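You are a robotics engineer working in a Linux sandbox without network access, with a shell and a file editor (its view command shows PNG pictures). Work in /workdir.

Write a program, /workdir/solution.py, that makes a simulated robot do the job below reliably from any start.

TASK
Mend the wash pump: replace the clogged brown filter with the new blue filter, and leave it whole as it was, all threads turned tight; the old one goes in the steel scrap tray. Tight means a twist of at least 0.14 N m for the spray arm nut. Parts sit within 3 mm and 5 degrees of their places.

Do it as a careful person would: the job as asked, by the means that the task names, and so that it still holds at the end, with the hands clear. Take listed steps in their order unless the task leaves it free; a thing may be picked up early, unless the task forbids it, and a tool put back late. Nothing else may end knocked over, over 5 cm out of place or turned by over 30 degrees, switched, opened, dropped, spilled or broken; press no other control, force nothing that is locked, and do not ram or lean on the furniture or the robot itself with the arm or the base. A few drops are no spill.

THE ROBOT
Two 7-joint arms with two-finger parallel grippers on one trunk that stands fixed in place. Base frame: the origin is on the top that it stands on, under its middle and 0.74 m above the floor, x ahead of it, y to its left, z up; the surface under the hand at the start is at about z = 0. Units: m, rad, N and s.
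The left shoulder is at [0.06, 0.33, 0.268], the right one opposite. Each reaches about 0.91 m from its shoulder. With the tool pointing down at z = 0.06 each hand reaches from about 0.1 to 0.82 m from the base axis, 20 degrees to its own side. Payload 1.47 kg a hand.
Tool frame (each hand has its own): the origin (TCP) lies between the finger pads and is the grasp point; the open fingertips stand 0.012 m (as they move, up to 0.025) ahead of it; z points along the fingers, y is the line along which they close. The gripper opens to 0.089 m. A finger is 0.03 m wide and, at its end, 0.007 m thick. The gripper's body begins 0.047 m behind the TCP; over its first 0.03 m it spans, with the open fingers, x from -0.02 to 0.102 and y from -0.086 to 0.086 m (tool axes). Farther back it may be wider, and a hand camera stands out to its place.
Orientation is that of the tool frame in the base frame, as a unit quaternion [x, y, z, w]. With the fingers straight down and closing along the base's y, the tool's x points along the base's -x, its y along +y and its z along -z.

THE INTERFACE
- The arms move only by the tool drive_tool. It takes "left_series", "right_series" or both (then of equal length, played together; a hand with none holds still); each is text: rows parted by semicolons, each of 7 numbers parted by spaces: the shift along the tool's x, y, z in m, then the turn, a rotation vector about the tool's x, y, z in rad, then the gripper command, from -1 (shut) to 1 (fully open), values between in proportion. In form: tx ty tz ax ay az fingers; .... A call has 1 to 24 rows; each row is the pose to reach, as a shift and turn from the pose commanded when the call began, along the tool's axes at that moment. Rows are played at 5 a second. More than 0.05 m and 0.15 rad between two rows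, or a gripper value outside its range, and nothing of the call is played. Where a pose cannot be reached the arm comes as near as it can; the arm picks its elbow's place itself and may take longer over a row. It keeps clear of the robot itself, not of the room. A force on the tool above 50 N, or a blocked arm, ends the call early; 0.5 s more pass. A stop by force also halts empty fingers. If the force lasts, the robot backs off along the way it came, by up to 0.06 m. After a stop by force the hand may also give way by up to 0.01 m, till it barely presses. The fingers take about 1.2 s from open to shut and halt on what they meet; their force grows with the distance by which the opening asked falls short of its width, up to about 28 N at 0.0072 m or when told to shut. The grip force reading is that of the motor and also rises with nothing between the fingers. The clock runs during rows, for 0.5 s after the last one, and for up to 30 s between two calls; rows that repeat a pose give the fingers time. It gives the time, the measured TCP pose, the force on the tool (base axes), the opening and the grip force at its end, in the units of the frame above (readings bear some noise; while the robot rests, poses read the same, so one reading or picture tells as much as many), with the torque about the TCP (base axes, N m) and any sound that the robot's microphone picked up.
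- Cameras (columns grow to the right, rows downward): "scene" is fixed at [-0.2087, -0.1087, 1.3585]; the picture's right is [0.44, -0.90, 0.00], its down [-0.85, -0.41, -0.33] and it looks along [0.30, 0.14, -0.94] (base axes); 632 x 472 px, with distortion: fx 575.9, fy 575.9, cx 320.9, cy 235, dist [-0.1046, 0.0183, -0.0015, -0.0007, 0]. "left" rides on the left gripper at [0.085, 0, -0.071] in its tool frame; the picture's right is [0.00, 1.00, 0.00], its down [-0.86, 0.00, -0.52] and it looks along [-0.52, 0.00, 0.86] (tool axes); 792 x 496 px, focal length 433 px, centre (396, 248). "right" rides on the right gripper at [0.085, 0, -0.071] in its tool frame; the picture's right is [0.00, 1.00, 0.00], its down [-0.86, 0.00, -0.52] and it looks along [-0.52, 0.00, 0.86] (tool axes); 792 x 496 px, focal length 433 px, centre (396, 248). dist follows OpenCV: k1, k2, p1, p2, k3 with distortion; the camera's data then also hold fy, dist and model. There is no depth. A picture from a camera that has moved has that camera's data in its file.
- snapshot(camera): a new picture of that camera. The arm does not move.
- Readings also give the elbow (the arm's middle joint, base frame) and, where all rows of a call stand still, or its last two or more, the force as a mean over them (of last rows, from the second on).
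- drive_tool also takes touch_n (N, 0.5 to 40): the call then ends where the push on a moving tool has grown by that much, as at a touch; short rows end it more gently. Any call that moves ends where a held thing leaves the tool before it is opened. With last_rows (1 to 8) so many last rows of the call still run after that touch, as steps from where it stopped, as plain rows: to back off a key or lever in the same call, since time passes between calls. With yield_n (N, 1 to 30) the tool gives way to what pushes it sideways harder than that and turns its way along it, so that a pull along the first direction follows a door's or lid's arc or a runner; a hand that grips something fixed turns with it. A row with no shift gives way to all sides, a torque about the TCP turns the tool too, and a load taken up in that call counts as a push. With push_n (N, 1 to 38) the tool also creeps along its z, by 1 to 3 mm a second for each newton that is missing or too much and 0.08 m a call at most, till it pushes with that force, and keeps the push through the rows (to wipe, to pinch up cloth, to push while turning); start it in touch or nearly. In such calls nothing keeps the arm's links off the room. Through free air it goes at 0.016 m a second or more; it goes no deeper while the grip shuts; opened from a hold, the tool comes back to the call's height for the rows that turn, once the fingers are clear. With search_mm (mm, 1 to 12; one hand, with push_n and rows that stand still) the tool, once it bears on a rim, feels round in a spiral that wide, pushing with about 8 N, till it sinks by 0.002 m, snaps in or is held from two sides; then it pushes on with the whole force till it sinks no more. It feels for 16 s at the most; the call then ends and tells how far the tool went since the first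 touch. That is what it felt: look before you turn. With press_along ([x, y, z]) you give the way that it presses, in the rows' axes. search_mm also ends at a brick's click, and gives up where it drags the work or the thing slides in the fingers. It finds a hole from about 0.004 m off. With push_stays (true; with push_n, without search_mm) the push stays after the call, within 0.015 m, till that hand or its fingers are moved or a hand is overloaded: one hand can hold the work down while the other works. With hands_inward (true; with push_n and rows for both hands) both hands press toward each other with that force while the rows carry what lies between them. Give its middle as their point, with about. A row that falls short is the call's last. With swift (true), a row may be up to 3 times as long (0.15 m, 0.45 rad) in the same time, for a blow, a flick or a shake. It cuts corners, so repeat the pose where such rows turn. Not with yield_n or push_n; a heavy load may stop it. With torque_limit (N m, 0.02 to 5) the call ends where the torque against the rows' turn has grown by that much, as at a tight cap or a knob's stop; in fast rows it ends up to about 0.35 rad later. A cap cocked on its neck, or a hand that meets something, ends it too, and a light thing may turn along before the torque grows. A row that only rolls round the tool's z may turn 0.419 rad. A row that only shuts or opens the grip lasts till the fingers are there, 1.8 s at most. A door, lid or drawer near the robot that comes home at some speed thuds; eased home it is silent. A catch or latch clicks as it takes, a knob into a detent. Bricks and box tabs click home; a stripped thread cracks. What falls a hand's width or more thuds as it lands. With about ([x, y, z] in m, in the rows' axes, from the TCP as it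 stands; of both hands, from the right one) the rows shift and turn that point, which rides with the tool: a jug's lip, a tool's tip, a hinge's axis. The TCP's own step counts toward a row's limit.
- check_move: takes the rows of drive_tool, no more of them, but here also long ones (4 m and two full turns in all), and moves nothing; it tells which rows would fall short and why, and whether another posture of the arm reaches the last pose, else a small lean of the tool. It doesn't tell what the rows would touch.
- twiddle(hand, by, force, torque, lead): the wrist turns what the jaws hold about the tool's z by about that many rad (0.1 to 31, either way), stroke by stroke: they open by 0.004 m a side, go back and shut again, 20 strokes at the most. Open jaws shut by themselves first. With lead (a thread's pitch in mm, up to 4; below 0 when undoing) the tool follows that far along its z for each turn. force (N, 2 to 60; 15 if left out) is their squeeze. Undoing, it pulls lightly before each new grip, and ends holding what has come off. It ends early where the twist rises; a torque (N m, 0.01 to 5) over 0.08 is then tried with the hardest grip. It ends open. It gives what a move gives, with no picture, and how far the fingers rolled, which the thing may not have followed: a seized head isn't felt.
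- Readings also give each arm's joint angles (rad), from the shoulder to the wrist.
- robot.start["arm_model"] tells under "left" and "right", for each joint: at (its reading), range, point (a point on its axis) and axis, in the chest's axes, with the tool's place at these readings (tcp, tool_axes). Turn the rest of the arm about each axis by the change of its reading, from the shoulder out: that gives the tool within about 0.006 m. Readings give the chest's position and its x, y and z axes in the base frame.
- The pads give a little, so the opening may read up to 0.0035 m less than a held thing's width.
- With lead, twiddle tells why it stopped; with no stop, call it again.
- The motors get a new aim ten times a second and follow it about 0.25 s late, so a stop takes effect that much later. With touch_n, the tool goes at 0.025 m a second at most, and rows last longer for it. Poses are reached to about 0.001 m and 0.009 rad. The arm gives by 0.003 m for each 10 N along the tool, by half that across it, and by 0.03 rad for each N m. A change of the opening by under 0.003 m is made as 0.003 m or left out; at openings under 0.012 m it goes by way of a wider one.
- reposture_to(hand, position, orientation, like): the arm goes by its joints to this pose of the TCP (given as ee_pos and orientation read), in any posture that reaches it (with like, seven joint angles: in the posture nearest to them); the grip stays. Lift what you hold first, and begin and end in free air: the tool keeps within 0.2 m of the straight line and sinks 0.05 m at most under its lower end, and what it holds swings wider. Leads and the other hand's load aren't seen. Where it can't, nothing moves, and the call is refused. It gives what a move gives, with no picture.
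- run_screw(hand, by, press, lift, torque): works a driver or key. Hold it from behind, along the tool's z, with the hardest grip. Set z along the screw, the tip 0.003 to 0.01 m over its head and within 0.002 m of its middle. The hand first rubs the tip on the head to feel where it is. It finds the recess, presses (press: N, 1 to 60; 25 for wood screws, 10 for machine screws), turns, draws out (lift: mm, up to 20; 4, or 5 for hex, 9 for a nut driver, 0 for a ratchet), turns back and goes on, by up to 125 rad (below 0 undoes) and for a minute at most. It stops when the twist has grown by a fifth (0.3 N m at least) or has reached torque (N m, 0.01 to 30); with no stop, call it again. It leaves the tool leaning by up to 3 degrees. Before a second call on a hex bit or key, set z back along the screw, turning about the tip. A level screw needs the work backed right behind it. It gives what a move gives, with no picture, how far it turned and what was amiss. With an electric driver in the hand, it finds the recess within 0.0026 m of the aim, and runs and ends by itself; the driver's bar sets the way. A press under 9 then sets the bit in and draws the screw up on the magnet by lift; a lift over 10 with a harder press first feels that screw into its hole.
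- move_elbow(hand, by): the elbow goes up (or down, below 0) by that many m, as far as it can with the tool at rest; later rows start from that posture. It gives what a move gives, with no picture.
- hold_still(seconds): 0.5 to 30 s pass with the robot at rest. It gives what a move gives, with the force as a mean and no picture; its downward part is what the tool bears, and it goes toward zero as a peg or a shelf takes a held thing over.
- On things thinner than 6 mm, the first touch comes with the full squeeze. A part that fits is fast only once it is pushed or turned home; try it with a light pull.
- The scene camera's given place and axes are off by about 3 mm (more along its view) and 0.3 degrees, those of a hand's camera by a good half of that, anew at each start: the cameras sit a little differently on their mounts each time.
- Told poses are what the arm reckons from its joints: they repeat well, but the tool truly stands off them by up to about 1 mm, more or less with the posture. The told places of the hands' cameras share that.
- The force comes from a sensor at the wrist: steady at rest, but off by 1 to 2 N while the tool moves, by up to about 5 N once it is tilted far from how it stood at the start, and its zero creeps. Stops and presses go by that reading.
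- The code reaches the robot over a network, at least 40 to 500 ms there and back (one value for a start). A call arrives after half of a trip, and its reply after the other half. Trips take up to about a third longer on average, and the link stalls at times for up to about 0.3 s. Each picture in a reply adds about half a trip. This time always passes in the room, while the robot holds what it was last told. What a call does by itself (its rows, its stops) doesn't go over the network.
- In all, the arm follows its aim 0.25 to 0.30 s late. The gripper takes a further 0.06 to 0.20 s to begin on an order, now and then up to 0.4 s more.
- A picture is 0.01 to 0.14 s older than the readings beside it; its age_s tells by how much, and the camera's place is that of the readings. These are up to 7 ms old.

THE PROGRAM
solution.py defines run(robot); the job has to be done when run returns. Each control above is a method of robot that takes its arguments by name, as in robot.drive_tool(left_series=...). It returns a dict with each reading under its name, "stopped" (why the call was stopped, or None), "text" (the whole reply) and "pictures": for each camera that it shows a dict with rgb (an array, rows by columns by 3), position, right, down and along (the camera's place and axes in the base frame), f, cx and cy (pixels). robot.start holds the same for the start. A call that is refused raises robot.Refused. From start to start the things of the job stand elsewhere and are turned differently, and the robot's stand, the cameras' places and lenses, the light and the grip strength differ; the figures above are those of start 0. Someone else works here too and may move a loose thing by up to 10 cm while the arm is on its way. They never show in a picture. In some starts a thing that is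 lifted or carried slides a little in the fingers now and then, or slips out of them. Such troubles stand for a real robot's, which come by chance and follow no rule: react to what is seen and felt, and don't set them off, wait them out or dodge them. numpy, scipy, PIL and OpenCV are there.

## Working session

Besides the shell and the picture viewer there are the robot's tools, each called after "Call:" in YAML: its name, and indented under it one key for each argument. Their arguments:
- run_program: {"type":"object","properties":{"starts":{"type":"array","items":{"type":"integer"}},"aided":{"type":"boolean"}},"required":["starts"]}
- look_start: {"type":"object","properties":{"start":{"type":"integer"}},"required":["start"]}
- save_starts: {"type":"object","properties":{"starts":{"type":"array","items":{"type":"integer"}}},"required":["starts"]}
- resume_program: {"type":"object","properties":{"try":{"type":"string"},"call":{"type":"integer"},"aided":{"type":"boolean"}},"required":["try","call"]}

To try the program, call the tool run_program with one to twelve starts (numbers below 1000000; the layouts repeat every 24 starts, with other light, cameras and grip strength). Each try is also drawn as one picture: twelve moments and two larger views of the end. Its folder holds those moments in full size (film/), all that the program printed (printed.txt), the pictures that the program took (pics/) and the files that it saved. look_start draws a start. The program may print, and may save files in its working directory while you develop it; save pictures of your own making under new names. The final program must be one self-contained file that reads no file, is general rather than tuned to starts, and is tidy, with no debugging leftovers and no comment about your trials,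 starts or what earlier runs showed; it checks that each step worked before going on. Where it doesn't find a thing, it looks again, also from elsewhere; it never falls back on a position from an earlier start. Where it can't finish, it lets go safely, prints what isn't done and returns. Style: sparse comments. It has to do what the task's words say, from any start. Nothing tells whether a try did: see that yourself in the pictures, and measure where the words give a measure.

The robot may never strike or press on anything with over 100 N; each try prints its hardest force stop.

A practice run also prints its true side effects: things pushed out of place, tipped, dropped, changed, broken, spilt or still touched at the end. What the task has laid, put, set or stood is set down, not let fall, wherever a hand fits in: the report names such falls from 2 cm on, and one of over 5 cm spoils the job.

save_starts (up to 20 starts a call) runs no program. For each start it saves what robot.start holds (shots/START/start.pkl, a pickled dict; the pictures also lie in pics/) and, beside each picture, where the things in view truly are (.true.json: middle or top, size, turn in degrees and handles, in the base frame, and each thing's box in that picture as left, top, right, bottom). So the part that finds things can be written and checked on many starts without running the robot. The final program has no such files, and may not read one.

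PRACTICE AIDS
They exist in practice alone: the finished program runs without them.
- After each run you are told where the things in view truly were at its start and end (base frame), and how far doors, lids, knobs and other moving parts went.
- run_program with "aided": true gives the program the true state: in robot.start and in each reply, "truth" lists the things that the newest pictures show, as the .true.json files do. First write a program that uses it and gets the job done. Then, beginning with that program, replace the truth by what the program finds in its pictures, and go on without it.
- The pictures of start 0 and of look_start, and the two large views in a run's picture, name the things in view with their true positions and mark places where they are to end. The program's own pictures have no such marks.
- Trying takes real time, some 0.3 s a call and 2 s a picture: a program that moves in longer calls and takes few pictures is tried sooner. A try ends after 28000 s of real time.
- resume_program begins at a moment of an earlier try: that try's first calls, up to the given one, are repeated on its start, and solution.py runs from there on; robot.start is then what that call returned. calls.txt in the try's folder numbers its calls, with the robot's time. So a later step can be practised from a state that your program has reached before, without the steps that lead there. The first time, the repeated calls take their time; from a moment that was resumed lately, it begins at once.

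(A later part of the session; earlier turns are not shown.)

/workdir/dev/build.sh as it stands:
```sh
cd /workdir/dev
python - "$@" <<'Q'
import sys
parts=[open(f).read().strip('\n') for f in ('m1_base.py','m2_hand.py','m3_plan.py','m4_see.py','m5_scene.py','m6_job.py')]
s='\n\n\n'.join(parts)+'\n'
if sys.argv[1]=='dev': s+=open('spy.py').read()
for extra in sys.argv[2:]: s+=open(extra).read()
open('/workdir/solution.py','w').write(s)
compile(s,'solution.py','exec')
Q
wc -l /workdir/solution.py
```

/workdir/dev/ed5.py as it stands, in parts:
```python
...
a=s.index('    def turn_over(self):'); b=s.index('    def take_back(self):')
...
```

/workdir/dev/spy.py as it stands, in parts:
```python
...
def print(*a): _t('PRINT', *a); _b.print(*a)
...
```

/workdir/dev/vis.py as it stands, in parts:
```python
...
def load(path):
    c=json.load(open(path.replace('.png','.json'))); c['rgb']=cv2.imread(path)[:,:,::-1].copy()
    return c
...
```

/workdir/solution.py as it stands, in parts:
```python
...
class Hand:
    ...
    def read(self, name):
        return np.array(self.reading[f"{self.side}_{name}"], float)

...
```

```bash
cd /workdir && for d in 028_start69 022_start31 024_start57; do echo == $d; grep -B1 -E "draw_tight" runs/$d/calls2.txt | sed -E 's/.*(t=[0-9.]+).* ([-0-9.]+)\] (F=[^]]*\]) (T=[^]]*\]) (w=[0-9.]+)/\1 j7=\2 \3 \4 \5/' | cut -c1-100; done; python - <<'E'
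import json
for d in ('028_start69','022_start31','022_start41','022_start42'):
    L=json.load(open(f'/workdir/runs/{d}/log.json'))
    print(d,[(t['yaw'],t['foot_top_z'][0]) for e in L if 'screw_on' in e['name'] or 'inspect' in e['name'] for t in e['truth'] if t['name']=='spray arm nut'])
E
```

```text
== 028_start69
t=815.6 j7=-0.028 F=[2.4, -2.6, -0.5] T=[0.03, -0.02, -0.09] w=0.0374  stopped in row 7 (left hand):
t=816.8 j7=-0.035 F=[2.3, -3.2, -0.3] T=[0.09, -0.02, 0.04] w=0.0374   []
t=817.9 j7=-0.051 F=[1.6, -3.6, -0.2] T=[0.08, -0.06, 0.12] w=0.0374   []
t=818.9 j7=-0.066 F=[1.8, -3.9, -0.3] T=[0.22, -0.14, 0.09] w=0.0374   []
t=820.0 j7=-0.084 F=[1.6, -3.5, -0.3] T=[0.2, -0.14, 0.09] w=0.0374   []
t=821.2 j7=-0.103 F=[1.9, -2.9, -0.4] T=[0.1, -0.15, 0.16] w=0.0374   []
t=822.3 j7=-0.12 F=[2.3, -3.3, -0.3] T=[-0.01, -0.02, 0.1] w=0.0374   []
t=823.3 j7=-0.138 F=[2.0, -3.4, -0.4] T=[0.12, 0.07, 0.16] w=0.0374   []
t=824.5 j7=-0.155 F=[2.4, -3.2, -0.5] T=[0.09, 0.08, 0.18] w=0.0374   []
t=825.6 j7=-0.175 F=[2.2, -3.0, -0.4] T=[0.04, 0.04, 0.19] w=0.0374   []
t=826.6 j7=-0.187 F=[2.2, -3.3, -0.4] T=[0.05, 0.0, 0.16] w=0.0374   []
t=827.7 j7=-0.208 F=[1.7, -3.2, -0.3] T=[0.03, 0.02, 0.19] w=0.0374   []
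t=828.8 j7=-0.222 F=[1.7, -2.7, -0.3] T=[-0.12, -0.05, 0.2] w=0.0374   []
t=829.9 j7=-0.237 F=[1.7, -2.8, -0.2] T=[-0.14, -0.08, 0.23] w=0.0374   []
t=831.0 j7=-0.258 F=[2.5, -3.1, -0.4] T=[0.03, 0.04, 0.22] w=0.0374   []
t=832.1 j7=-0.274 F=[2.2, -3.0, -0.4] T=[-0.01, 0.04, 0.23] w=0.0374   []
t=833.2 j7=-0.286 F=[1.9, -2.4, -0.4] T=[-0.12, -0.09, 0.17] w=0.0374   []
t=834.4 j7=-0.309 F=[1.7, -2.5, -0.4] T=[-0.11, -0.17, 0.23] w=0.0374   []
t=835.4 j7=-0.321 F=[2.2, -2.9, -0.1] T=[-0.02, 0.04, 0.2] w=0.0374   []
t=836.5 j7=-0.332 F=[1.7, -3.5, -0.2] T=[0.01, 0.03, 0.5] w=0.0374   []
== 022_start31
t=493.1 j7=0.079 F=[3.0, -1.2, -0.1] T=[-0.07, -0.05, -0.1] w=0.0377  stopped in row 7 (left hand): 
t=493.9 j7=0.051 F=[2.3, -2.2, -0.2] T=[-0.02, 0.02, 0.19] w=0.0377   []
t=494.8 j7=0.019 F=[2.4, -2.5, -0.2] T=[-0.03, 0.09, 0.2] w=0.0377   []
t=495.6 j7=-0.014 F=[1.6, -2.8, -0.3] T=[-0.04, 0.06, 0.23] w=0.0377   []
t=496.5 j7=-0.045 F=[1.5, -2.5, -0.1] T=[-0.04, -0.01, 0.24] w=0.0377   []
t=497.4 j7=-0.08 F=[2.4, -2.5, 0.0] T=[0.0, 0.05, 0.2] w=0.0377   []
t=498.3 j7=-0.11 F=[1.3, -2.3, -0.1] T=[0.01, 0.03, 0.13] w=0.0377   []
t=499.1 j7=-0.145 F=[0.0, -0.2, 0.4] T=[0.0, 0.01, 0.26] w=0.0372   []
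t=500.0 j7=-0.18 F=[0.2, 0.0, 0.1] T=[0.07, 0.0, 0.26] w=0.0372   []
== 024_start57
t=948.7 j7=-0.302 F=[2.5, -1.9, 0.3] T=[0.09, -0.03, -0.05] w=0.0379  stopped in row 7 (left hand): 
t=949.6 j7=-0.307 F=[2.6, -1.6, 0.4] T=[0.13, -0.03, 0.15] w=0.0379   []
t=950.5 j7=-0.33 F=[3.2, -1.5, 0.4] T=[0.09, -0.03, 0.17] w=0.0379   []
t=951.3 j7=-0.344 F=[2.8, -1.6, 0.5] T=[0.03, -0.08, 0.17] w=0.0379   []
t=952.2 j7=-0.358 F=[3.7, -1.6, 0.4] T=[0.01, 0.03, 0.18] w=0.0379   []
t=953.1 j7=-0.377 F=[3.8, -1.8, 0.3] T=[0.05, -0.02, 0.2] w=0.0379   []
t=953.9 j7=-0.391 F=[2.9, -1.7, 0.4] T=[0.01, -0.1, 0.22] w=0.0379   []
t=954.8 j7=-0.408 F=[2.8, -2.0, 0.4] T=[0.03, -0.12, 0.22] w=0.0379   []
t=955.7 j7=-0.421 F=[3.1, -1.5, 0.4] T=[0.04, 0.01, 0.22] w=0.0379   []
t=956.5 j7=-0.442 F=[3.1, -1.6, 0.4] T=[0.06, 0.01, 0.21] w=0.0379   []
t=957.4 j7=-0.457 F=[2.7, -1.3, 0.3] T=[0.01, -0.08, 0.24] w=0.0379   []
t=958.3 j7=-0.478 F=[3.3, -1.6, 0.4] T=[0.0, 0.08, 0.25] w=0.0379   []
028_start69 [(-54.0, 0.127), (-173.0, 0.109), (-54.0, 0.108), (66.0, 0.107), (-174.0, 0.106), (-55.0, 0.105), (65.0, 0.104), (-176.0, 0.103), (-57.0, 0.102), (63.0, 0.101)]
022_start31 [(-57.0, 0.126), (-177.0, 0.109), (-57.0, 0.108), (63.0, 0.107), (-178.0, 0.106), (-58.0, 0.105), (61.0, 0.104), (-180.0, 0.103), (-62.0, 0.102), (57.0, 0.101), (-54.0, 0.1), (-54.0, 0.1), (-54.0, 0.1)]
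022_start41 [(-74.0, 0.126), (166.0, 0.109), (-75.0, 0.108), (44.0, 0.107), (164.0, 0.106), (-77.0, 0.105), (43.0, 0.104), (163.0, 0.103), (-78.0, 0.102), (41.0, 0.101), (-75.0, 0.1), (-75.0, 0.1), (-75.0, 0.1)]
022_start42 [(159.0, 0.127), (40.0, 0.109), (160.0, 0.108), (-80.0, 0.107), (39.0, 0.106), (158.0, 0.105), (-82.0, 0.104), (37.0, 0.103), (156.0, 0.102), (-85.0, 0.101), (158.0, 0.1), (158.0, 0.1), (158.0, 0.1)]
```

```bash
cd /workdir/dev && bash build.sh final && cp ../solution.py keep/v2_final.py && cd .. && awk 'length>120{print FILENAME": "FNR": "length}' solution.py; grep -nE "open\(|truth|debug|TODO|start [0-9]|trial|print\(" solution.py; python - <<'E'
import ast,re
src=open('/workdir/solution.py').read(); t=ast.parse(src)
names=set()
for n in ast.walk(t):
    if isinstance(n,(ast.FunctionDef,ast.ClassDef)): names.add(n.name)
    elif isinstance(n,ast.Name) and isinstance(n.ctx,ast.Store): names.add(n.id)
    elif isinstance(n,ast.Attribute) and isinstance(n.ctx,ast.Store): names.add(n.attr)
    elif isinstance(n,ast.arg): names.add(n.arg)
    elif isinstance(n,ast.alias): names.add(n.asname or n.name)
print('used once:',[n for n in names if len(re.findall(r'\b'+n+r'\b',src))<2])
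for f in ast.walk(t):
    if isinstance(f,ast.FunctionDef):
        st={n.id for n in ast.walk(f) if isinstance(n,ast.Name) and isinstance(n.ctx,ast.Store)}|{a.arg for a in f.args.args}
        ld={n.id for n in ast.walk(f) if isinstance(n,ast.Name) and isinstance(n.ctx,ast.Load)}
        if st-ld-{'_','self'}: print(f.name,st-ld-{'_','self'})
E
```

```text
1457 /workdir/solution.py
1404:                print(f"Trying again: {trouble}.")
1454:        print("The pump has its new filter, the nut is tight and the old filter is in the tray.")
1456:        print(f"Stopped: {trouble}. Not done: {'; '.join(title for title, _ in steps)}.")
used once: ['__matmul__', 'run', 'swing']
candidates {'total'}
```

Call:
run_program:
  starts: [102,103,104,105,106,107,108,109,110,111,112,113]

```text
start 102: the program ran to its end; ended at 44 s after 30 calls; force stops 0; side effects: none; picture: runs/029_start102/film.png
truly, at the start (base frame, m): blue filter middle [0.231, 0.382, 0.015], turned -83.0 degrees; white spray arm middle [0.17, 0.15, 0.087], turned -90.0 degrees; spray arm nut middle [0.17, 0.15, 0.11], turned -90.0 degrees; clogged brown filter middle [0.17, 0.15, 0.061], turned -90.0 degrees; pump scrap top [0.2, -0.16, 0.004], turned -90.0 degrees; leaflet middle [0.475, 0.122, 0.133], turned -102.0 degrees; wash pump middle [0.17, 0.141, 0.057], turned -90.0 degrees; steel scrap tray middle [0.2, -0.16, 0.011], turned -90.0 degrees
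truly, at the end (base frame, m): blue filter middle [0.231, 0.382, 0.015], turned -83.0 degrees; white spray arm middle [0.17, 0.15, 0.087], turned -90.0 degrees; spray arm nut middle [0.17, 0.15, 0.11], turned -90.0 degrees; clogged brown filter middle [0.17, 0.15, 0.061], turned -90.0 degrees; pump scrap top [0.2, -0.16, 0.004], turned -90.0 degrees; steel scrap tray middle [0.2, -0.16, 0.011], turned -90.0 degrees
Stopped: not found: blue filter. Not done: find the pump, the tray and the blue filter; take the nut off; take the spray arm off; put the brown filter in the tray; fit the blue filter; refit the spray arm; screw the nut tight; check the result.

start 103: the program ran to its end; ended at 459 s after 321 calls; force stops 0; side effects: none; picture: runs/029_start103/film.png
truly, at the start (base frame, m): blue filter middle [0.279, 0.452, 0.015], turned 147.0 degrees; white spray arm middle [0.17, 0.15, 0.087], turned -90.0 degrees; spray arm nut middle [0.17, 0.15, 0.11], turned -90.0 degrees; clogged brown filter middle [0.17, 0.15, 0.061], turned -90.0 degrees; pump scrap top [0.2, -0.16, 0.004], turned -90.0 degrees; leaflet middle [0.512, 0.044, 0.133], turned -101.0 degrees; wash pump middle [0.17, 0.141, 0.057], turned -90.0 degrees
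truly, at the end (base frame, m): blue filter middle [0.17, 0.149, 0.061], turned 56.0 degrees; white spray arm middle [0.17, 0.151, 0.087], turned -90.0 degrees; spray arm nut middle [0.17, 0.15, 0.11], turned -46.0 degrees; clogged brown filter middle [0.2, -0.161, 0.019], turned -108.0 degrees; pump scrap top [0.2, -0.16, 0.004], turned -90.0 degrees; wash pump middle [0.17, 0.141, 0.057], turned -90.0 degrees; leaflet middle [0.512, 0.044, 0.133], turned -101.0 degrees; steel scrap tray middle [0.2, -0.16, 0.011], turned -90.0 degrees
The pump has its new filter, the nut is tight and the old filter is in the tray.

start 104: the program ran to its end; ended at 507 s after 331 calls; force stops 0; side effects: none; picture: runs/029_start104/film.png
truly, at the start (base frame, m): blue filter middle [0.213, 0.396, 0.015], turned 138.0 degrees; white spray arm middle [0.17, 0.15, 0.087], turned -90.0 degrees; spray arm nut middle [0.17, 0.15, 0.11], turned -90.0 degrees; clogged brown filter middle [0.17, 0.15, 0.061], turned -90.0 degrees; pump scrap top [0.2, -0.16, 0.004], turned -90.0 degrees; leaflet middle [0.474, 0.016, 0.133], turned -84.0 degrees; wash pump middle [0.17, 0.141, 0.057], turned -90.0 degrees
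truly, at the end (base frame, m): blue filter middle [0.171, 0.151, 0.061], turned 56.0 degrees; white spray arm middle [0.17, 0.151, 0.087], turned -90.0 degrees; spray arm nut middle [0.171, 0.151, 0.11], turned -80.0 degrees; clogged brown filter middle [0.2, -0.161, 0.019], turned -106.0 degrees; pump scrap top [0.2, -0.16, 0.004], turned -90.0 degrees; wash pump middle [0.171, 0.142, 0.057], turned -90.0 degrees; leaflet middle [0.474, 0.016, 0.133], turned -84.0 degrees; steel scrap tray middle [0.2, -0.16, 0.011], turned -90.0 degrees
The pump has its new filter, the nut is tight and the old filter is in the tray.

start 105: the program ran to its end; ended at 478 s after 334 calls; force stops 0; side effects: none; picture: runs/029_start105/film.png
truly, at the start (base frame, m): blue filter middle [0.178, 0.498, 0.015], turned -57.0 degrees; white spray arm middle [0.17, 0.15, 0.087], turned -90.0 degrees; spray arm nut middle [0.17, 0.15, 0.11], turned -90.0 degrees; clogged brown filter middle [0.17, 0.15, 0.061], turned -90.0 degrees; pump scrap top [0.2, -0.16, 0.004], turned -90.0 degrees; leaflet middle [0.47, 0.153, 0.133], turned -80.0 degrees; wash pump middle [0.17, 0.141, 0.057], turned -90.0 degrees
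truly, at the end (base frame, m): blue filter middle [0.17, 0.149, 0.061], turned -164.0 degrees; white spray arm middle [0.171, 0.15, 0.087], turned -91.0 degrees; spray arm nut middle [0.17, 0.15, 0.11], turned -88.0 degrees; clogged brown filter middle [0.202, -0.162, 0.019], turned -106.0 degrees; pump scrap top [0.2, -0.16, 0.004], turned -90.0 degrees; wash pump middle [0.17, 0.141, 0.057], turned -90.0 degrees; leaflet middle [0.47, 0.153, 0.133], turned -80.0 degrees; steel scrap tray middle [0.2, -0.16, 0.011], turned -90.0 degrees
The pump has its new filter, the nut is tight and the old filter is in the tray.

start 106: the program ran to its end; ended at 684 s after 402 calls; force stops 0; side effects: none; picture: runs/029_start106/film.png
truly, at the start (base frame, m): blue filter middle [0.072, 0.5, 0.015], turned 124.0 degrees; white spray arm middle [0.17, 0.15, 0.087], turned -90.0 degrees; spray arm nut middle [0.17, 0.15, 0.11], turned -90.0 degrees; clogged brown filter middle [0.17, 0.15, 0.061], turned -90.0 degrees; pump scrap top [0.2, -0.16, 0.004], turned -90.0 degrees; leaflet middle [0.49, 0.133, 0.133], turned -94.0 degrees; wash pump middle [0.17, 0.141, 0.057], turned -90.0 degrees; steel scrap tray middle [0.2, -0.16, 0.011], turned -90.0 degrees
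truly, at the end (base frame, m): blue filter middle [0.17, 0.149, 0.061], turned -20.0 degrees; white spray arm middle [0.17, 0.149, 0.087], turned -90.0 degrees; spray arm nut middle [0.17, 0.15, 0.11], turned -84.0 degrees; clogged brown filter middle [0.199, -0.162, 0.019], turned -110.0 degrees; pump scrap top [0.2, -0.16, 0.004], turned -90.0 degrees; wash pump middle [0.17, 0.141, 0.057], turned -90.0 degrees; leaflet middle [0.49, 0.133, 0.133], turned -94.0 degrees; steel scrap tray middle [0.2, -0.16, 0.011], turned -90.0 degrees
Trying again: the spray arm slipped out of the fingers.
The pump has its new filter, the nut is tight and the old filter is in the tray.

start 107: the program ran to its end; ended at 580 s after 369 calls; force stops 0; side effects: none; picture: runs/029_start107/film.png
truly, at the start (base frame, m): blue filter middle [0.271, 0.491, 0.015], turned 14.0 degrees; white spray arm middle [0.17, 0.15, 0.087], turned -90.0 degrees; spray arm nut middle [0.17, 0.15, 0.11], turned -90.0 degrees; clogged brown filter middle [0.17, 0.15, 0.061], turned -90.0 degrees; leaflet middle [0.492, 0.066, 0.133], turned -80.0 degrees; wash pump middle [0.17, 0.141, 0.057], turned -90.0 degrees; steel scrap tray middle [0.2, -0.16, 0.011], turned -90.0 degrees
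truly, at the end (base frame, m): blue filter middle [0.17, 0.149, 0.061], turned -74.0 degrees; white spray arm middle [0.17, 0.149, 0.087], turned -90.0 degrees; spray arm nut middle [0.17, 0.15, 0.11], turned -71.0 degrees; clogged brown filter middle [0.2, -0.162, 0.019], turned -106.0 degrees; wash pump middle [0.17, 0.141, 0.057], turned -90.0 degrees; leaflet middle [0.492, 0.066, 0.133], turned -80.0 degrees; steel scrap tray middle [0.2, -0.16, 0.011], turned -90.0 degrees
Trying again: the spray arm slipped out of the fingers.
The pump has its new filter, the nut is tight and the old filter is in the tray.

start 108: the program ran to its end; ended at 514 s after 310 calls; force stops 0; side effects: none; picture: runs/029_start108/film.png
truly, at the start (base frame, m): blue filter middle [0.216, 0.391, 0.015], turned 18.0 degrees; white spray arm middle [0.17, 0.15, 0.087], turned -90.0 degrees; spray arm nut middle [0.17, 0.15, 0.11], turned -90.0 degrees; clogged brown filter middle [0.17, 0.15, 0.061], turned -90.0 degrees; pump scrap top [0.2, -0.16, 0.004], turned -90.0 degrees; leaflet middle [0.509, 0.074, 0.133], turned -91.0 degrees; wash pump middle [0.17, 0.141, 0.057], turned -90.0 degrees; steel scrap tray middle [0.2, -0.16, 0.011], turned -90.0 degrees
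truly, at the end (base frame, m): blue filter middle [0.171, 0.15, 0.061], turned -63.0 degrees; white spray arm middle [0.17, 0.151, 0.087], turned -90.0 degrees; spray arm nut middle [0.17, 0.151, 0.11], turned -82.0 degrees; clogged brown filter middle [0.2, -0.161, 0.019], turned -107.0 degrees; pump scrap top [0.2, -0.16, 0.004], turned -90.0 degrees; wash pump middle [0.17, 0.142, 0.057], turned -90.0 degrees; leaflet middle [0.509, 0.074, 0.133], turned -91.0 degrees; steel scrap tray middle [0.2, -0.16, 0.011], turned -90.0 degrees
The pump has its new filter, the nut is tight and the old filter is in the tray.

start 109: the program ran to its end; ended at 544 s after 345 calls; force stops 0; side effects: none; picture: runs/029_start109/film.png
truly, at the start (base frame, m): blue filter middle [0.318, 0.453, 0.015], turned 163.0 degrees; white spray arm middle [0.17, 0.15, 0.087], turned -90.0 degrees; spray arm nut middle [0.17, 0.15, 0.11], turned -90.0 degrees; clogged brown filter middle [0.17, 0.15, 0.061], turned -90.0 degrees; pump scrap top [0.2, -0.16, 0.004], turned -90.0 degrees; leaflet middle [0.541, 0.148, 0.133], turned -93.0 degrees; wash pump middle [0.17, 0.141, 0.057], turned -90.0 degrees; steel scrap tray middle [0.2, -0.16, 0.011], turned -90.0 degrees
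truly, at the end (base frame, m): blue filter middle [0.171, 0.15, 0.061], turned 77.0 degrees; white spray arm middle [0.17, 0.149, 0.087], turned -90.0 degrees; spray arm nut middle [0.17, 0.15, 0.11], turned -51.0 degrees; clogged brown filter middle [0.2, -0.16, 0.019], turned -106.0 degrees; pump scrap top [0.2, -0.16, 0.004], turned -90.0 degrees; wash pump middle [0.17, 0.142, 0.057], turned -90.0 degrees; steel scrap tray middle [0.2, -0.16, 0.011], turned -90.0 degrees; leaflet middle [0.541, 0.148, 0.133], turned -93.0 degrees
Trying again: the blue filter slipped out of the fingers.
The pump has its new filter, the nut is tight and the old filter is in the tray.

start 110: the program ran to its end; ended at 495 s after 327 calls; force stops 0; side effects: none; picture: runs/029_start110/film.png
truly, at the start (base frame, m): blue filter middle [0.247, 0.406, 0.015], turned -23.0 degrees; white spray arm middle [0.17, 0.15, 0.087], turned -90.0 degrees; spray arm nut middle [0.17, 0.15, 0.11], turned -90.0 degrees; clogged brown filter middle [0.17, 0.15, 0.061], turned -90.0 degrees; pump scrap top [0.2, -0.16, 0.004], turned -90.0 degrees; leaflet middle [0.459, 0.042, 0.133], turned -83.0 degrees; wash pump middle [0.17, 0.141, 0.057], turned -90.0 degrees
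truly, at the end (base frame, m): blue filter middle [0.17, 0.149, 0.061], turned -104.0 degrees; white spray arm middle [0.17, 0.149, 0.087], turned -90.0 degrees; spray arm nut middle [0.169, 0.149, 0.11], turned -80.0 degrees; clogged brown filter middle [0.201, -0.161, 0.019], turned -105.0 degrees; pump scrap top [0.2, -0.16, 0.004], turned -90.0 degrees; wash pump middle [0.169, 0.141, 0.057], turned -90.0 degrees; leaflet middle [0.459, 0.042, 0.133], turned -83.0 degrees; steel scrap tray middle [0.2, -0.16, 0.011], turned -90.0 degrees
The pump has its new filter, the nut is tight and the old filter is in the tray.

start 111: the program ran to its end; ended at 514 s after 368 calls; force stops 0; side effects: none; picture: runs/029_start111/film.png
truly, at the start (base frame, m): blue filter middle [0.225, 0.438, 0.015], turned 66.0 degrees; white spray arm middle [0.17, 0.15, 0.087], turned -90.0 degrees; spray arm nut middle [0.17, 0.15, 0.11], turned -90.0 degrees; clogged brown filter middle [0.17, 0.15, 0.061], turned -90.0 degrees; pump scrap top [0.2, -0.16, 0.004], turned -90.0 degrees; leaflet middle [0.478, 0.136, 0.133], turned -80.0 degrees; wash pump middle [0.17, 0.141, 0.057], turned -90.0 degrees
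truly, at the end (base frame, m): blue filter middle [0.171, 0.15, 0.061], turned -26.0 degrees; white spray arm middle [0.17, 0.149, 0.087], turned -90.0 degrees; spray arm nut middle [0.17, 0.15, 0.11], turned -86.0 degrees; clogged brown filter middle [0.2, -0.162, 0.019], turned -110.0 degrees; pump scrap top [0.2, -0.16, 0.004], turned -90.0 degrees; wash pump middle [0.17, 0.142, 0.057], turned -90.0 degrees; leaflet middle [0.478, 0.136, 0.133], turned -80.0 degrees; steel scrap tray middle [0.2, -0.16, 0.011], turned -90.0 degrees
Trying again: the spray arm doesn't sit right.
The pump has its new filter, the nut is tight and the old filter is in the tray.

start 112: the simulator could not run this start; take another

start 113: the program ran to its end; ended at 505 s after 331 calls; force stops 0; side effects: none; picture: runs/029_start113/film.png
truly, at the start (base frame, m): blue filter middle [0.279, 0.425, 0.015], turned -139.0 degrees; white spray arm middle [0.17, 0.15, 0.087], turned -90.0 degrees; spray arm nut middle [0.17, 0.15, 0.11], turned -90.0 degrees; clogged brown filter middle [0.17, 0.15, 0.061], turned -90.0 degrees; pump scrap top [0.2, -0.16, 0.004], turned -90.0 degrees; leaflet middle [0.525, 0.273, 0.133], turned -83.0 degrees; wash pump middle [0.17, 0.141, 0.057], turned -90.0 degrees; steel scrap tray middle [0.2, -0.16, 0.011], turned -90.0 degrees
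truly, at the end (base frame, m): blue filter middle [0.17, 0.15, 0.061], turned 138.0 degrees; white spray arm middle [0.17, 0.15, 0.087], turned -90.0 degrees; spray arm nut middle [0.17, 0.15, 0.11], turned -36.0 degrees; clogged brown filter middle [0.2, -0.161, 0.019], turned -106.0 degrees; pump scrap top [0.2, -0.16, 0.004], turned -90.0 degrees; wash pump middle [0.17, 0.142, 0.057], turned -90.0 degrees; steel scrap tray middle [0.2, -0.16, 0.011], turned -90.0 degrees; leaflet middle [0.525, 0.273, 0.133], turned -83.0 degrees
The pump has its new filter, the nut is tight and the old filter is in the tray.
```

```bash
cd /workdir; ls; ls runs | tail -15; ls runs/029_start102 runs/029_start102/pics; cat runs/029_start102/printed.txt; cat runs/029_start102/calls.txt
```

```text
dev
pics
runs
shots
solution.py
start0
026_start74
026_start75
027_start69
028_start69
029_start102
029_start103
029_start104
029_start105
029_start106
029_start107
029_start108
029_start109
029_start110
029_start111
029_start113
runs/029_start102:
calls.txt
film
film.png
pics
printed.txt
solution.py

runs/029_start102/pics:
000_left.json
000_left.png
000_right.json
000_right.png
000_scene.json
000_scene.png
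006_left.json
006_left.png
010_left.json
010_left.png
014_left.json
014_left.png
017_left.json
017_left.png
021_left.json
021_left.png
024_left.json
024_left.png
028_left.json
028_left.png
031_left.json
031_left.png
035_left.json
035_left.png
Stopped: not found: blue filter. Not done: find the pump, the tray and the blue filter; take the nut off; take the spray arm off; put the brown filter in the tray; fit the blue filter; refit the spray arm; screw the nut tight; check the result.
1 4.8 s drive_tool
2 5.6 s drive_tool
3 5.8 s check_move
4 10.6 s drive_tool
5 10.6 s snapshot
6 10.8 s check_move
7 13.8 s drive_tool
8 13.8 s snapshot
9 13.9 s check_move
10 17.2 s drive_tool
11 17.2 s snapshot
12 17.3 s check_move
13 20.7 s drive_tool
14 20.8 s snapshot
15 25.1 s check_move
16 26.7 s drive_tool
17 26.8 s snapshot
18 26.9 s check_move
19 29.7 s drive_tool
20 29.8 s snapshot
21 29.9 s check_move
22 32.9 s drive_tool
23 33.0 s snapshot
24 33.1 s check_move
25 36.4 s drive_tool
26 36.5 s snapshot
27 36.6 s check_move
28 40.4 s drive_tool
29 40.5 s snapshot
30 44.2 s drive_tool
```

```bash
cd /workdir/dev; wc -l m*.py; cat m4_see.py
```

```text
  132 m1_base.py
  114 m2_hand.py
  147 m3_plan.py
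  267 m4_see.py
  189 m5_scene.py
  604 m6_job.py
   18 mkres.py
   12 mont.py
 1483 total
BRIGHT = np.array([1, 1, 1]) / 3
BLUE = np.array([-0.6, 0, 0.6])
NOT_GREEN = np.array([1.0, -2.0, 1.0])
WHITE, DARK = 0.6 * NOT_GREEN + BRIGHT, 0.6 * NOT_GREEN - BRIGHT


@dataclass(frozen=True)
class Edge:
    """A line on a thing, across which a mix of the log colours rises from outside to inside."""
    points: np.ndarray
    normals: np.ndarray
    colour: np.ndarray
    drop: float = 0.0   # on the side that faces the camera, the outline lies this much lower

    def seen_from(self, eye):
        facing = np.einsum("ij,ij->i", eye - self.points, self.normals) > 0
        return self.points - np.outer(facing, self.drop * UP)


def circle(radius, z, count, colour, drop=0.0, centres=((0, 0),), arcs=((0, 2 * np.pi),)):
    normals = np.vstack([ring(1, 0, count, *arc) for arc in arcs])
    points = np.vstack([radius * normals + [x, y, z] for x, y in centres])
    return Edge(points, np.tile(normals, (len(centres), 1)), colour, drop)


def lines(segments, count, colour, drop=0.0):
    """Straight edges, each with the inside on its left as seen from above."""
    t = (np.arange(count)[:, None] + 0.5) / count
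    ends = np.array(segments, float)
    normals = [unit(np.cross(b - a, UP)) for a, b in ends]
    return Edge(np.vstack([a + t * (b - a) for a, b in ends]), np.repeat(normals, count, axis=0), colour, drop)


def both_ways(*segments):
    return [*segments, *(np.multiply(segment, [-1, -1, 1]) for segment in segments)]


def rectangle(x, y, z, corner):
    return both_ways([(x, corner - y, z), (x, y - corner, z)], [(x - corner, y, z), (corner - x, y, z)])


def leaflet_edges():
    w, foot, ridge, top = LEAFLET_HALF, -LEAFLET_FOOT, LEAFLET_RIDGE, LEAFLET_TOP
    edges = [lines([[(-w, foot, 0), (w, foot, 0)]], 60, NOT_GREEN)]
    for z in (0.02, 0.06, 0.10):
        y = foot + (ridge - foot) * z / top
        step = 0.02 * np.array([0, (ridge - foot) / top, 1])
        sides = [[[w, y, z] - step, [w, y, z] + step], [[-w, y, z] + step, [-w, y, z] - step]]
        edges.append(lines(sides, 10, NOT_GREEN + 0.5 * BRIGHT))
    return edges


SCREWS = [(x, y) for x in (-0.086, 0.086) for y in (-0.068, 0.068)]
EDGES = {
    NUT: [circle(0.0183, 0.0175, 32, DARK, 0.0175), circle(0.0172, 0.02, 20, BRIGHT)],
    ARM: [lines(both_ways([(0.022, -0.0129, 0.014), (0.113, -0.0099, 0.014)],
                          [(0.113, 0.0099, 0.014), (0.022, 0.0129, 0.014)]), 10, WHITE),
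          circle(0.0212, 0.0207, 8, WHITE, arcs=((1.0, 2.14), (-2.14, -1.0))),
          circle(0.0117, 0.021, 24, -BRIGHT)],
    OLD: [circle(0.0659, 0.005, 56, -1.5 * BLUE, 0.004), circle(0.0604, 0.0045, 24, BLUE - 0.5 * BRIGHT)],
    NEW: [circle(0.0656, 0.0047, 48, 0.15 * BRIGHT + BLUE, 0.005), circle(0.0604, 0.0037, 32, -BLUE),
          circle(0.0198, 0.029, 24, BLUE, 0.0265)],
    TOPPLED: [lines(both_ways([(0.024, -0.008, 0.031), (0.11, -0.008, 0.029)],
                              [(0.11, 0.008, 0.029), (0.024, 0.008, 0.031)]), 10, WHITE, 0.018),
              lines(both_ways([(-0.008, -0.0113, 0.041), (0.008, -0.0113, 0.041)]), 5, WHITE, 0.04),
              lines(both_ways([(0.12, -0.003, 0.025), (0.12, 0.003, 0.025)]), 4, WHITE, 0.008)],
    PUMP: [lines(rectangle(0.0988, 0.0813, 0.047, 0.012), 10, NOT_GREEN - 0.4 * BRIGHT),
           circle(0.0038, 0.051, 10, BRIGHT, centres=SCREWS), circle(0.069, 0.0503, 32, -BRIGHT)],
    TRAY: [lines(rectangle(TRAY_HALF, TRAY_HALF, TRAY_RIM, 0.012), 16, NOT_GREEN)],
    LEAFLET: leaflet_edges(),
}


def nudged(pose, step):
    return Pose(pose.p + step[:3], turn(step[3:]) @ pose.R)


def cut(solid, depth):
    """The part of a convex solid on one side of a plane, given its points' depths on that side."""
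    kept = depth > 0
    share = depth[kept, None] / (depth[kept, None] - depth[~kept])
    crossings = solid[kept, None] + share[..., None] * (solid[~kept] - solid[kept, None])
    return np.vstack([solid[kept], crossings.reshape(-1, 3)])


class View:
    """A picture of a hand's camera. The solids (convex point sets) are what rides with that hand."""

    def __init__(self, picture, solids=(), mount=np.zeros(6)):
        self.image = np.log(cv2.GaussianBlur(picture["rgb"].astype(np.float32), (0, 0), 0.8) + 25)
        axes = Rotation.from_matrix(np.column_stack([picture[k] for k in ("right", "down", "along")]))
        self.told = Pose(np.array(picture["position"], float), axes.as_matrix())
        self.f, self.centre = picture["f"], np.array([picture["cx"], picture["cy"]])
        self.solids = list(solids)
        self.set_mount(mount)

    def set_mount(self, mount):
        self.camera = self.told @ Pose(mount[:3], turn(mount[3:]))

    def project(self, points):
        q = (points - self.camera.p) @ self.camera.R
        return self.f * q[..., :2] / np.maximum(q[..., 2:], 0.005) + self.centre

    def clear(self, solids, z):
        """The pixels in which none of the solids hides what lies at height z."""
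        mask = np.zeros(self.image.shape[:2], np.float32)
        mask[4:-4, 4:-4] = 1
        for points in (*solids, *self.solids):
            if points[:, 2].max() > z + 0.002:
                above = cut(points, points[:, 2] - z)
                ahead = cut(above, (above - self.camera.p) @ self.camera.R[:, 2] - 0.01)
                if len(ahead):
                    cv2.fillConvexPoly(mask, cv2.convexHull(self.project(ahead).astype(np.int32)), 0)
        return cv2.erode(mask, np.ones((5, 5), np.uint8))

    @staticmethod
    def sample(image, pixels, border=cv2.BORDER_CONSTANT):
        return cv2.remap(image, pixels.astype(np.float32), None, cv2.INTER_LINEAR, borderMode=border)

    def colours(self, points, solids):
        """The log colours at level points, and which of the points are in sight."""
        pixels = self.project(points).reshape(len(points), -1, 2)
        return self.sample(self.image, pixels), self.sample(self.clear(solids, points[..., 2].max()), pixels) > 0.99

    def slopes(self, edge, z, grid, cell, solids):
        """Squashed colour gradients on a level grid, and where that grid is seen."""
        distance = max(self.camera.p[2] - z, 0.05)
        feature = cv2.GaussianBlur(self.image @ edge.colour.astype(np.float32), (0, 0), 0.35 * cell * self.f / distance)
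        field, seen = np.zeros(grid.shape[:2] + (2,), np.float32), np.zeros(grid.shape[:2], np.float32)
        for level, side in ((z, 1), (z - edge.drop, -1)) if edge.drop else ((z, 0),):
            pixels = self.project(grid + level * UP)
            clear = self.sample(self.clear(solids, level), pixels) > 0.99
            slope = np.dstack(np.gradient(self.sample(feature, pixels, cv2.BORDER_REPLICATE)))
            valid = clear & (side * np.einsum("ijk,ijk->ij", slope, (self.camera.p - grid)[..., :2]) >= 0)
            field += slope * (valid / (np.linalg.norm(slope, axis=2) + 0.06))[..., None]
            seen = np.maximum(seen, clear)
        return field, seen

    def match(self, edges, pose, solids, reach):
        """For the visible edge points: their place on the thing, the pixel found, the normal and the strength."""
        found, eye = [], pose.inverse().apply(self.camera.p)
        for edge in edges:
            local = edge.seen_from(eye)
            points = pose.apply(local)
            pixels = self.project(points)
            tangent = self.project(pose.apply(local + 1e-4 * np.cross(UP, edge.normals))) - pixels
            tangent /= np.linalg.norm(tangent, axis=1, keepdims=True) + 1e-12
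            normal = np.c_[-tangent[:, 1], tangent[:, 0]]
            span = int(np.clip(reach * self.f / np.linalg.norm(eye), 2, 30)) + 1
            steps = np.arange(-span - 1, span + 2)
            line = pixels[:, None] + steps[:, None] * normal[:, None]
            strips = [self.sample(self.image, line + k * tangent[:, None]) for k in (-1.5, 0, 1.5)]
            profile = np.mean(strips, axis=0) @ edge.colour
            rise = profile[:, :-2] - profile[:, 2:]
            peak = (rise[:, 1:-1] >= rise[:, :-2]) & (rise[:, 1:-1] > rise[:, 2:])
            worth = np.tanh(rise[:, 1:-1] / 0.3) * peak * (1 - 0.5 * (steps[2:-2] / span) ** 2)
            best = worth.argmax(axis=1) + 1
            a, b, c = (rise[np.arange(len(best)), best + k] for k in (-1, 0, 1))
            offset = steps[best + 1] + np.clip(0.5 * (a - c) / np.minimum(a - 2 * b + c, -1e-9), -0.5, 0.5)
            strength = np.clip((b - 0.03) / 0.09, 0, 1) * (worth.max(axis=1) > 0)
            seen = self.sample(self.clear(solids, points[:, 2].max()), pixels[:, None])[:, 0] > 0.99
            found.append(np.c_[local, pixels + offset[:, None] * normal, normal, strength][seen])
        return np.vstack(found)

    def misfit(self, found, pose):
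        return np.einsum("ij,ij->i", self.project(pose.apply(found[:, :3])) - found[:, 3:5], found[:, 5:7])


def solve(misfit, weights, x, spread, scale):
    """Robust least squares for x, which is expected within spread of zero. Gives x and its uncertainty."""
    for _ in range(5):
        r = misfit(x)
        jacobian = np.column_stack([(misfit(x + 1e-6 * e) - r) / 1e-6 for e in np.eye(len(x))])
        weighted = jacobian.T * (weights / (1 + (r / scale) ** 2) ** 2)
        normal = weighted @ jacobian + np.diag(spread ** -2.0)
        x = x - np.linalg.solve(normal, weighted @ r + x / spread ** 2)
    return x, np.sqrt(np.diag(np.linalg.inv(normal)))


@dataclass(frozen=True)
class Sighting:
    name: str
    pose: Pose
    support: float   # the share of the visible outline that shows an edge where it should
    seen: float      # visible outline, in whole outlines
    doubt: float     # uncertainty of the place, m

    @property
    def merit(self):
        return self.support * min(self.seen, 1.5)


def freedom(name, level=0.02, rise=1e-5, tilt=1e-5):
    return np.array([level, level, rise, tilt, tilt, 1e-5 if name in ROUND else 0.2])


def fit(name, pose, views, solids, reach=0.005, slack=0.0008, **limits):
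    """Moves a thing's outline from pose onto the edges in the views."""
    edges, step, spread = EDGES[name], np.zeros(6), freedom(name, **limits)
    pixel = np.mean([np.linalg.norm(view.camera.p - pose.p) / view.f for view in views])
    for width in (reach, reach, reach / 2 + slack, 3 * slack, 2 * slack):
        found = [view.match(edges, nudged(pose, step), solids, width) for view in views]
        weights = np.concatenate([f[:, 7] for f in found])

        def misfit(x):
            moved = nudged(pose, x)
            return np.concatenate([view.misfit(f, moved) for view, f in zip(views, found)])

        scale = max((width if width > 2 * slack else slack) / pixel, 1.5)
        step, doubt = solve(misfit, weights, step, spread, scale)
    support = weights @ (abs(misfit(step)) < 1.4 * scale) / (len(weights) + 4)
    seen = len(weights) / sum(len(edge.points) for edge in edges)
    return Sighting(name, nudged(pose, step), support, seen, np.hypot(*doubt[:2]))


def calibrate(things, names, views, solids_without):
    """How the hand's camera truly sits on its mount, from views of the same things with the wrist turned."""
    spread = np.r_[[0.002] * 3, [0.004] * 3, np.ravel([freedom(name) for name in names])]
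    x = np.zeros(len(spread))

    def posed(x):
        for view in views:
            view.set_mount(x[:6])
        return {name: nudged(things[name], step) for name, step in zip(names, x[6:].reshape(-1, 6))}

    def misfit(x):
        poses = posed(x)
        return np.concatenate([view.misfit(f, poses[name]) for name, view, f in found])

    for reach, scale in ((0.006, 12), (0.003, 4), (0.0015, 1.5)):
        found = [(name, view, view.match(EDGES[name], pose, solids_without(name), reach))
                 for name, pose in posed(x).items() for view in views]
        x, _ = solve(misfit, np.concatenate([f[:, 7] for *_, f in found]) / 16, x, spread, scale)
    return x[:6]


SEARCH = {NUT: (0.002, 1), ARM: (0.003, 45), OLD: (0.002, 1), NEW: (0.002, 1), TOPPLED: (0.003, 45),
          PUMP: (0.003, 45), TRAY: (0.004, 30), LEAFLET: (0.008, 90)}


def candidates(name, z, views, solids, low, high, count=8):
    """The likeliest level poses of a thing with its underside at z, between two corners."""
    cell, headings = SEARCH[name]
    half = int(max(np.linalg.norm(edge.points[:, :2], axis=1).max() for edge in EDGES[name]) / cell) + 2
    xs, ys = (np.arange(a - half * cell, b + half * cell, cell) for a, b in zip(low, high))
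    grid = np.dstack([*np.meshgrid(xs, ys, indexing="ij"), np.zeros((len(xs), len(ys)))])
    maps = []
    for edge in EDGES[name]:
        fields, seens = zip(*(view.slopes(edge, z + edge.points[:, 2].mean(), grid, cell, solids) for view in views))
        share = 1 / np.maximum(sum(seens), 1)
        maps.append((*np.moveaxis(sum(fields) * share[..., None], 2, 0), sum(seens) * share))
    best, best_yaw = -1.0, 0.0
    whole = sum(len(edge.points) for edge in EDGES[name])
    for yaw in np.arange(headings) / headings * {LEAFLET: 2, TRAY: 0.5}.get(name, 1) * np.pi:
        spin, sums = turn(yaw * UP), np.zeros((3, len(xs) - 2 * half, len(ys) - 2 * half), np.float32)
        for edge, layers in zip(EDGES[name], maps):
            cells = np.rint(edge.points @ spin.T / cell).astype(int) + half
            for (i, j, _), (nx, ny, _) in zip(cells, edge.normals @ spin.T):
                window = np.s_[i:i + sums.shape[1], j:j + sums.shape[2]]
                for total, layer, factor in zip(sums, layers, (-nx, -ny, 1)):
                    total += np.float32(factor) * layer[window]
        score = (sums[0] + sums[1]) / (sums[2] + 0.5 * whole)
        best_yaw = np.where(score > best, yaw, best_yaw)
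        best = np.maximum(best, score)
    peaks = np.argwhere(best >= cv2.dilate(best, np.ones((7, 7), np.uint8)))
    peaks = peaks[np.argsort(-best[tuple(peaks.T)])[:count]]
    return [Pose.flat(xs[i + half], ys[j + half], z, best_yaw[i, j]) for i, j in peaks]
```

```bash
cd /workdir/dev; cat m5_scene.py
```

```text
def lies(name):
    return BARS if name in BARS else (name,)


def loose(name):
    """How freely a part that has fallen may rise and tip in a fit."""
    return dict(rise=0.02, tilt=1e-5 if name == NUT else 0.2)


def leanings(name):
    """The tilts from which a fallen part is fitted."""
    if name in (OLD, NEW):
        vectors = [np.zeros(3), *ring(0.35, 0, 6), *ring(0.75, 0, 8)]
    else:
        vectors = [[0, pitch, 0] for pitch in ((0, -0.25, 0.25, -0.5, 0.5) if name in BARS else (0,))]
    return [Pose(np.zeros(3), turn(vector)) for vector in vectors]


class Scene:
    """Where the things are, as far as the working hand's camera has shown."""
    SUPPORT = {NUT: 0.4, ARM: 0.5, TOPPLED: 0.5, OLD: 0.33, NEW: 0.45, PUMP: 0.42, TRAY: 0.42, LEAFLET: 0.35}
    LOW, HIGH = np.array([-0.1, -0.45]), np.array([0.75, 0.85])
    CELL = 0.01

    def __init__(self, robot, hand, shoulders):
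        self.robot, self.hand, self.shoulders = robot, hand, shoulders
        self.things = {}
        self.held, self.in_hand = None, None
        self.arm_upright = True
        self.mount = np.zeros(6)
        axes = (np.arange(low, high, self.CELL) for low, high in zip(self.LOW, self.HIGH))
        self.cells = np.stack(np.meshgrid(*axes, [0.0], indexing="ij"), axis=-1)[:, :, 0]
        self.bare = np.zeros(self.cells.shape[:2], bool)

    def lie(self, name):
        """The name that a thing goes by as it lies now."""
        return next(lie for lie in lies(name) if lie in self.things)

    def terrain(self, *skip):
        return Terrain(self.things, self.shoulders, (self.held, *skip))

    def solids(self, *skip):
        feet = [solid + shoulder * [1, 1, 0] for shoulder in self.shoulders
                for solid in (cylinder(0.05, 0, 0.28), cylinder(0.064, 0, 0.015))]
        mast = box((-0.04, 0.08), (-0.045, 0.045), (0, 0.16))
        return [*feet, mast, *(pose.apply(solid) for name, pose in self.things.items()
                               if name not in (self.held, *skip) for solid in SOLIDS[name])]

    def on_post(self, name):
        return name in PARTS and name in self.things and apart(self.things[name], self.things[PUMP]) < 0.008

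    def in_tray(self, name):
        place = (self.things[TRAY].inverse() @ self.things[name]).p
        return abs(place[:2]).max() < TRAY_HALF - PARTS[name].radius and place[2] < 0.012

    def update(self, name, pose):
        if name in self.things and name in (*BARS, PUMP, TRAY):
            period = np.pi / 2 if name == TRAY else np.pi
            pose = pose.spun(period * np.round(wrap(self.things[name].yaw - pose.yaw) / period))
        if name == PUMP and PUMP in self.things:
            change = pose @ self.things[PUMP].inverse()
            self.things.update({part: change @ self.things[part] for part in PARTS if self.on_post(part)})
        for lie in lies(name):
            self.things.pop(lie, None)
        self.things[name] = pose

    def look(self):
        tool, side = self.hand.pose, self.hand.side
        picture = self.robot.snapshot(camera=side)["pictures"][side]
        view = View(picture, [tool.apply(solid) for solid in finger_solids(self.hand.width)], self.mount)
        if self.held:
            if self.held != TOPPLED:
                self.measure_grip(view)
            view.solids += [(tool @ self.in_hand).apply(solid) for solid in SOLIDS[self.held]]
        return view

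    def measure_grip(self, view):
        """Follows a part that slides or tips in the fingers. Of the dark nut only the height shows."""
        tool = self.hand.pose
        limits = dict(level=1e-5, rise=0.005) if self.held == NUT else dict(level=0.003, rise=0.005, tilt=0.05)
        best = max((fit(self.held, (tool @ self.in_hand).shifted(-slide * UP), [view], [], 0.003, **limits)
                    for slide in (0, 0.005, 0.010, 0.015)), key=lambda sighting: sighting.support)
        if best.support > 0.8 * self.SUPPORT[self.held]:
            self.in_hand = tool.inverse() @ best.pose

    def believes(self, sighting, views):
        name = sighting.name
        if sighting.support < self.SUPPORT[name] or sighting.seen < 0.18 or sighting.doubt > 0.002:
            return False
        if name not in (OLD, NEW):
            return True
        rim = sighting.pose.apply(ring(0.0625, 0.005, 48))
        tints = np.concatenate([colours[seen] @ BLUE for colours, seen in
                                (view.colours(rim, self.solids(OLD, NEW)) for view in views)])
        return np.mean(tints * (1 if name == NEW else -1) > 0.08) > 0.5 if len(tints) else False

    def confirm(self, name, views, keep=True, reach=0.005, **limits):
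        """Whether the thing shows about where it is thought to be; if so, its pose is refined."""
        sighting = fit(name, self.things[name], views, self.solids(name), reach, **limits)
        believed = self.believes(sighting, views)
        if believed and keep:
            self.update(name, sighting.pose)
        return believed

    def shows_nozzles(self, views):
        """Whether the spray arm's blades show the dark dots of their upper side."""
        xs, ys = np.arange(0.028, 0.078, 0.0005), np.arange(-0.006, 0.0061, 0.0005)
        blades = np.stack(np.meshgrid(np.r_[-xs[::-1], xs], ys, [0.018], indexing="ij"), axis=-1)[:, :, 0]
        patch, dips = np.ones((15, 15), np.uint8), []
        for view in views:
            colours, seen = view.colours(self.things[ARM].apply(blades), self.solids(ARM))
            dip = cv2.morphologyEx(colours @ BRIGHT, cv2.MORPH_BLACKHAT, patch)
            dips.extend(dip[cv2.erode(seen.astype(np.uint8), patch) > 0])
        return np.count_nonzero(np.greater(dips, 0.2)) > 0.012 * len(dips)

    def bounds(self, near, reach):
        return (self.LOW, self.HIGH) if near is None else (near.p[:2] - reach, near.p[:2] + reach)

    def guess_on_post(self, name, views):
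        axis = self.things[PUMP].p[:2]
        return candidates(name, PARTS[name].seat, views, self.solids(*lies(name)), axis, axis + 0.001, 1)[0]

    def possible(self, name, pose):
        """Whether a thing can rest like this, without being inside something else."""
        if name == TOPPLED and abs(pose.R[2, 1]) > 0.3:
            return False
        if name == NUT and apart(pose, self.things[PUMP]) < 0.032:
            return pose.p[2] > PARTS[NUT].seat - 0.006
        return pose.p[2] > max(self.terrain(name, *PARTS).height(pose.p, -0.015) - 0.03, -0.006)

    def plausible(self, sightings, views):
        """The sightings that are clear and possible, the best first."""
        clear = [s for s in sightings
                 if s.seen > 0.55 and s.support > 1.3 * self.SUPPORT[s.name] and self.possible(s.name, s.pose)]
        return (s for s in sorted(clear, key=lambda s: -s.merit) if self.believes(s, views))

    def search(self, name, views, near=None):
        """Looks for a thing that stands level on the table."""
        solids = self.solids(name, *(part for part in PARTS if name == PUMP and self.on_post(part)))
        sightings = [fit(name, guess, views, solids, 0.01, 0.0015 if name in PARTS else 0.003)
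                     for guess in candidates(name, 0.0, views, solids, *self.bounds(near, 0.16))]
        best = next(self.plausible(sightings, views), None)
        if best:
            self.update(name, best.pose)
        return bool(best)

    def suspects(self, name, views, near, reach):
        """Places where a part may be that was moved or has fallen, be it level, leaning or on its side."""
        solids, sightings, distinct = self.solids(*lies(name)), [], []
        for lie in lies(name):
            guesses = [guess for z in (0.0, 0.025, 0.05, 0.075)
                       for guess in candidates(lie, z, views, solids, *self.bounds(near, reach), 3)]
            if PARTS[lie].seat:
                guesses.append(self.guess_on_post(lie, views))
            sightings += [fit(lie, guess @ leaning, views, solids, 0.012, 0.0015, **loose(lie))
                          for guess in guesses for leaning in leanings(lie)]
        for sighting in self.plausible(sightings, views):
            if all(apart(sighting.pose, other.pose) > 0.03 for other in distinct):
                distinct.append(sighting)
        return distinct[:3]

    def verify(self, name, views, near):
        """Measures a part that was lost in views from close by; whether it is there."""
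        for suspect in self.suspects(name, views, near, 0.03):
            name = suspect.name
            sighting = fit(name, suspect.pose, views, self.solids(*lies(name)), **loose(name))
            if sighting.support > 1.3 * self.SUPPORT[name]:
                pose = sighting.pose.levelled() if sighting.pose.tilt < 0.07 else sighting.pose
                self.update(name, pose.at_height(0.0) if pose.p[2] < 0.004 else pose)
                if name in BARS:
                    self.arm_upright = name == ARM and self.shows_nozzles(views)
                return True
        return False

    def calibrate(self, views):
        self.mount = calibrate(self.things, [PUMP, NUT], views, self.solids)
        for view in views:
            view.set_mount(self.mount)

    def mark_bare(self, views):
        """Notes where the green table top itself has been seen."""
        for view in views:
            colours, seen = view.colours(self.cells, self.solids())
            self.bare |= seen & (colours @ NOT_GREEN < -0.12)

    def bare_share(self, points):
        index = np.rint((points[..., :2] - self.LOW) / self.CELL).astype(int)
        index = np.clip(index, 0, np.array(self.bare.shape) - 1)
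        return self.bare[index[..., 0], index[..., 1]].mean(axis=-1)
```

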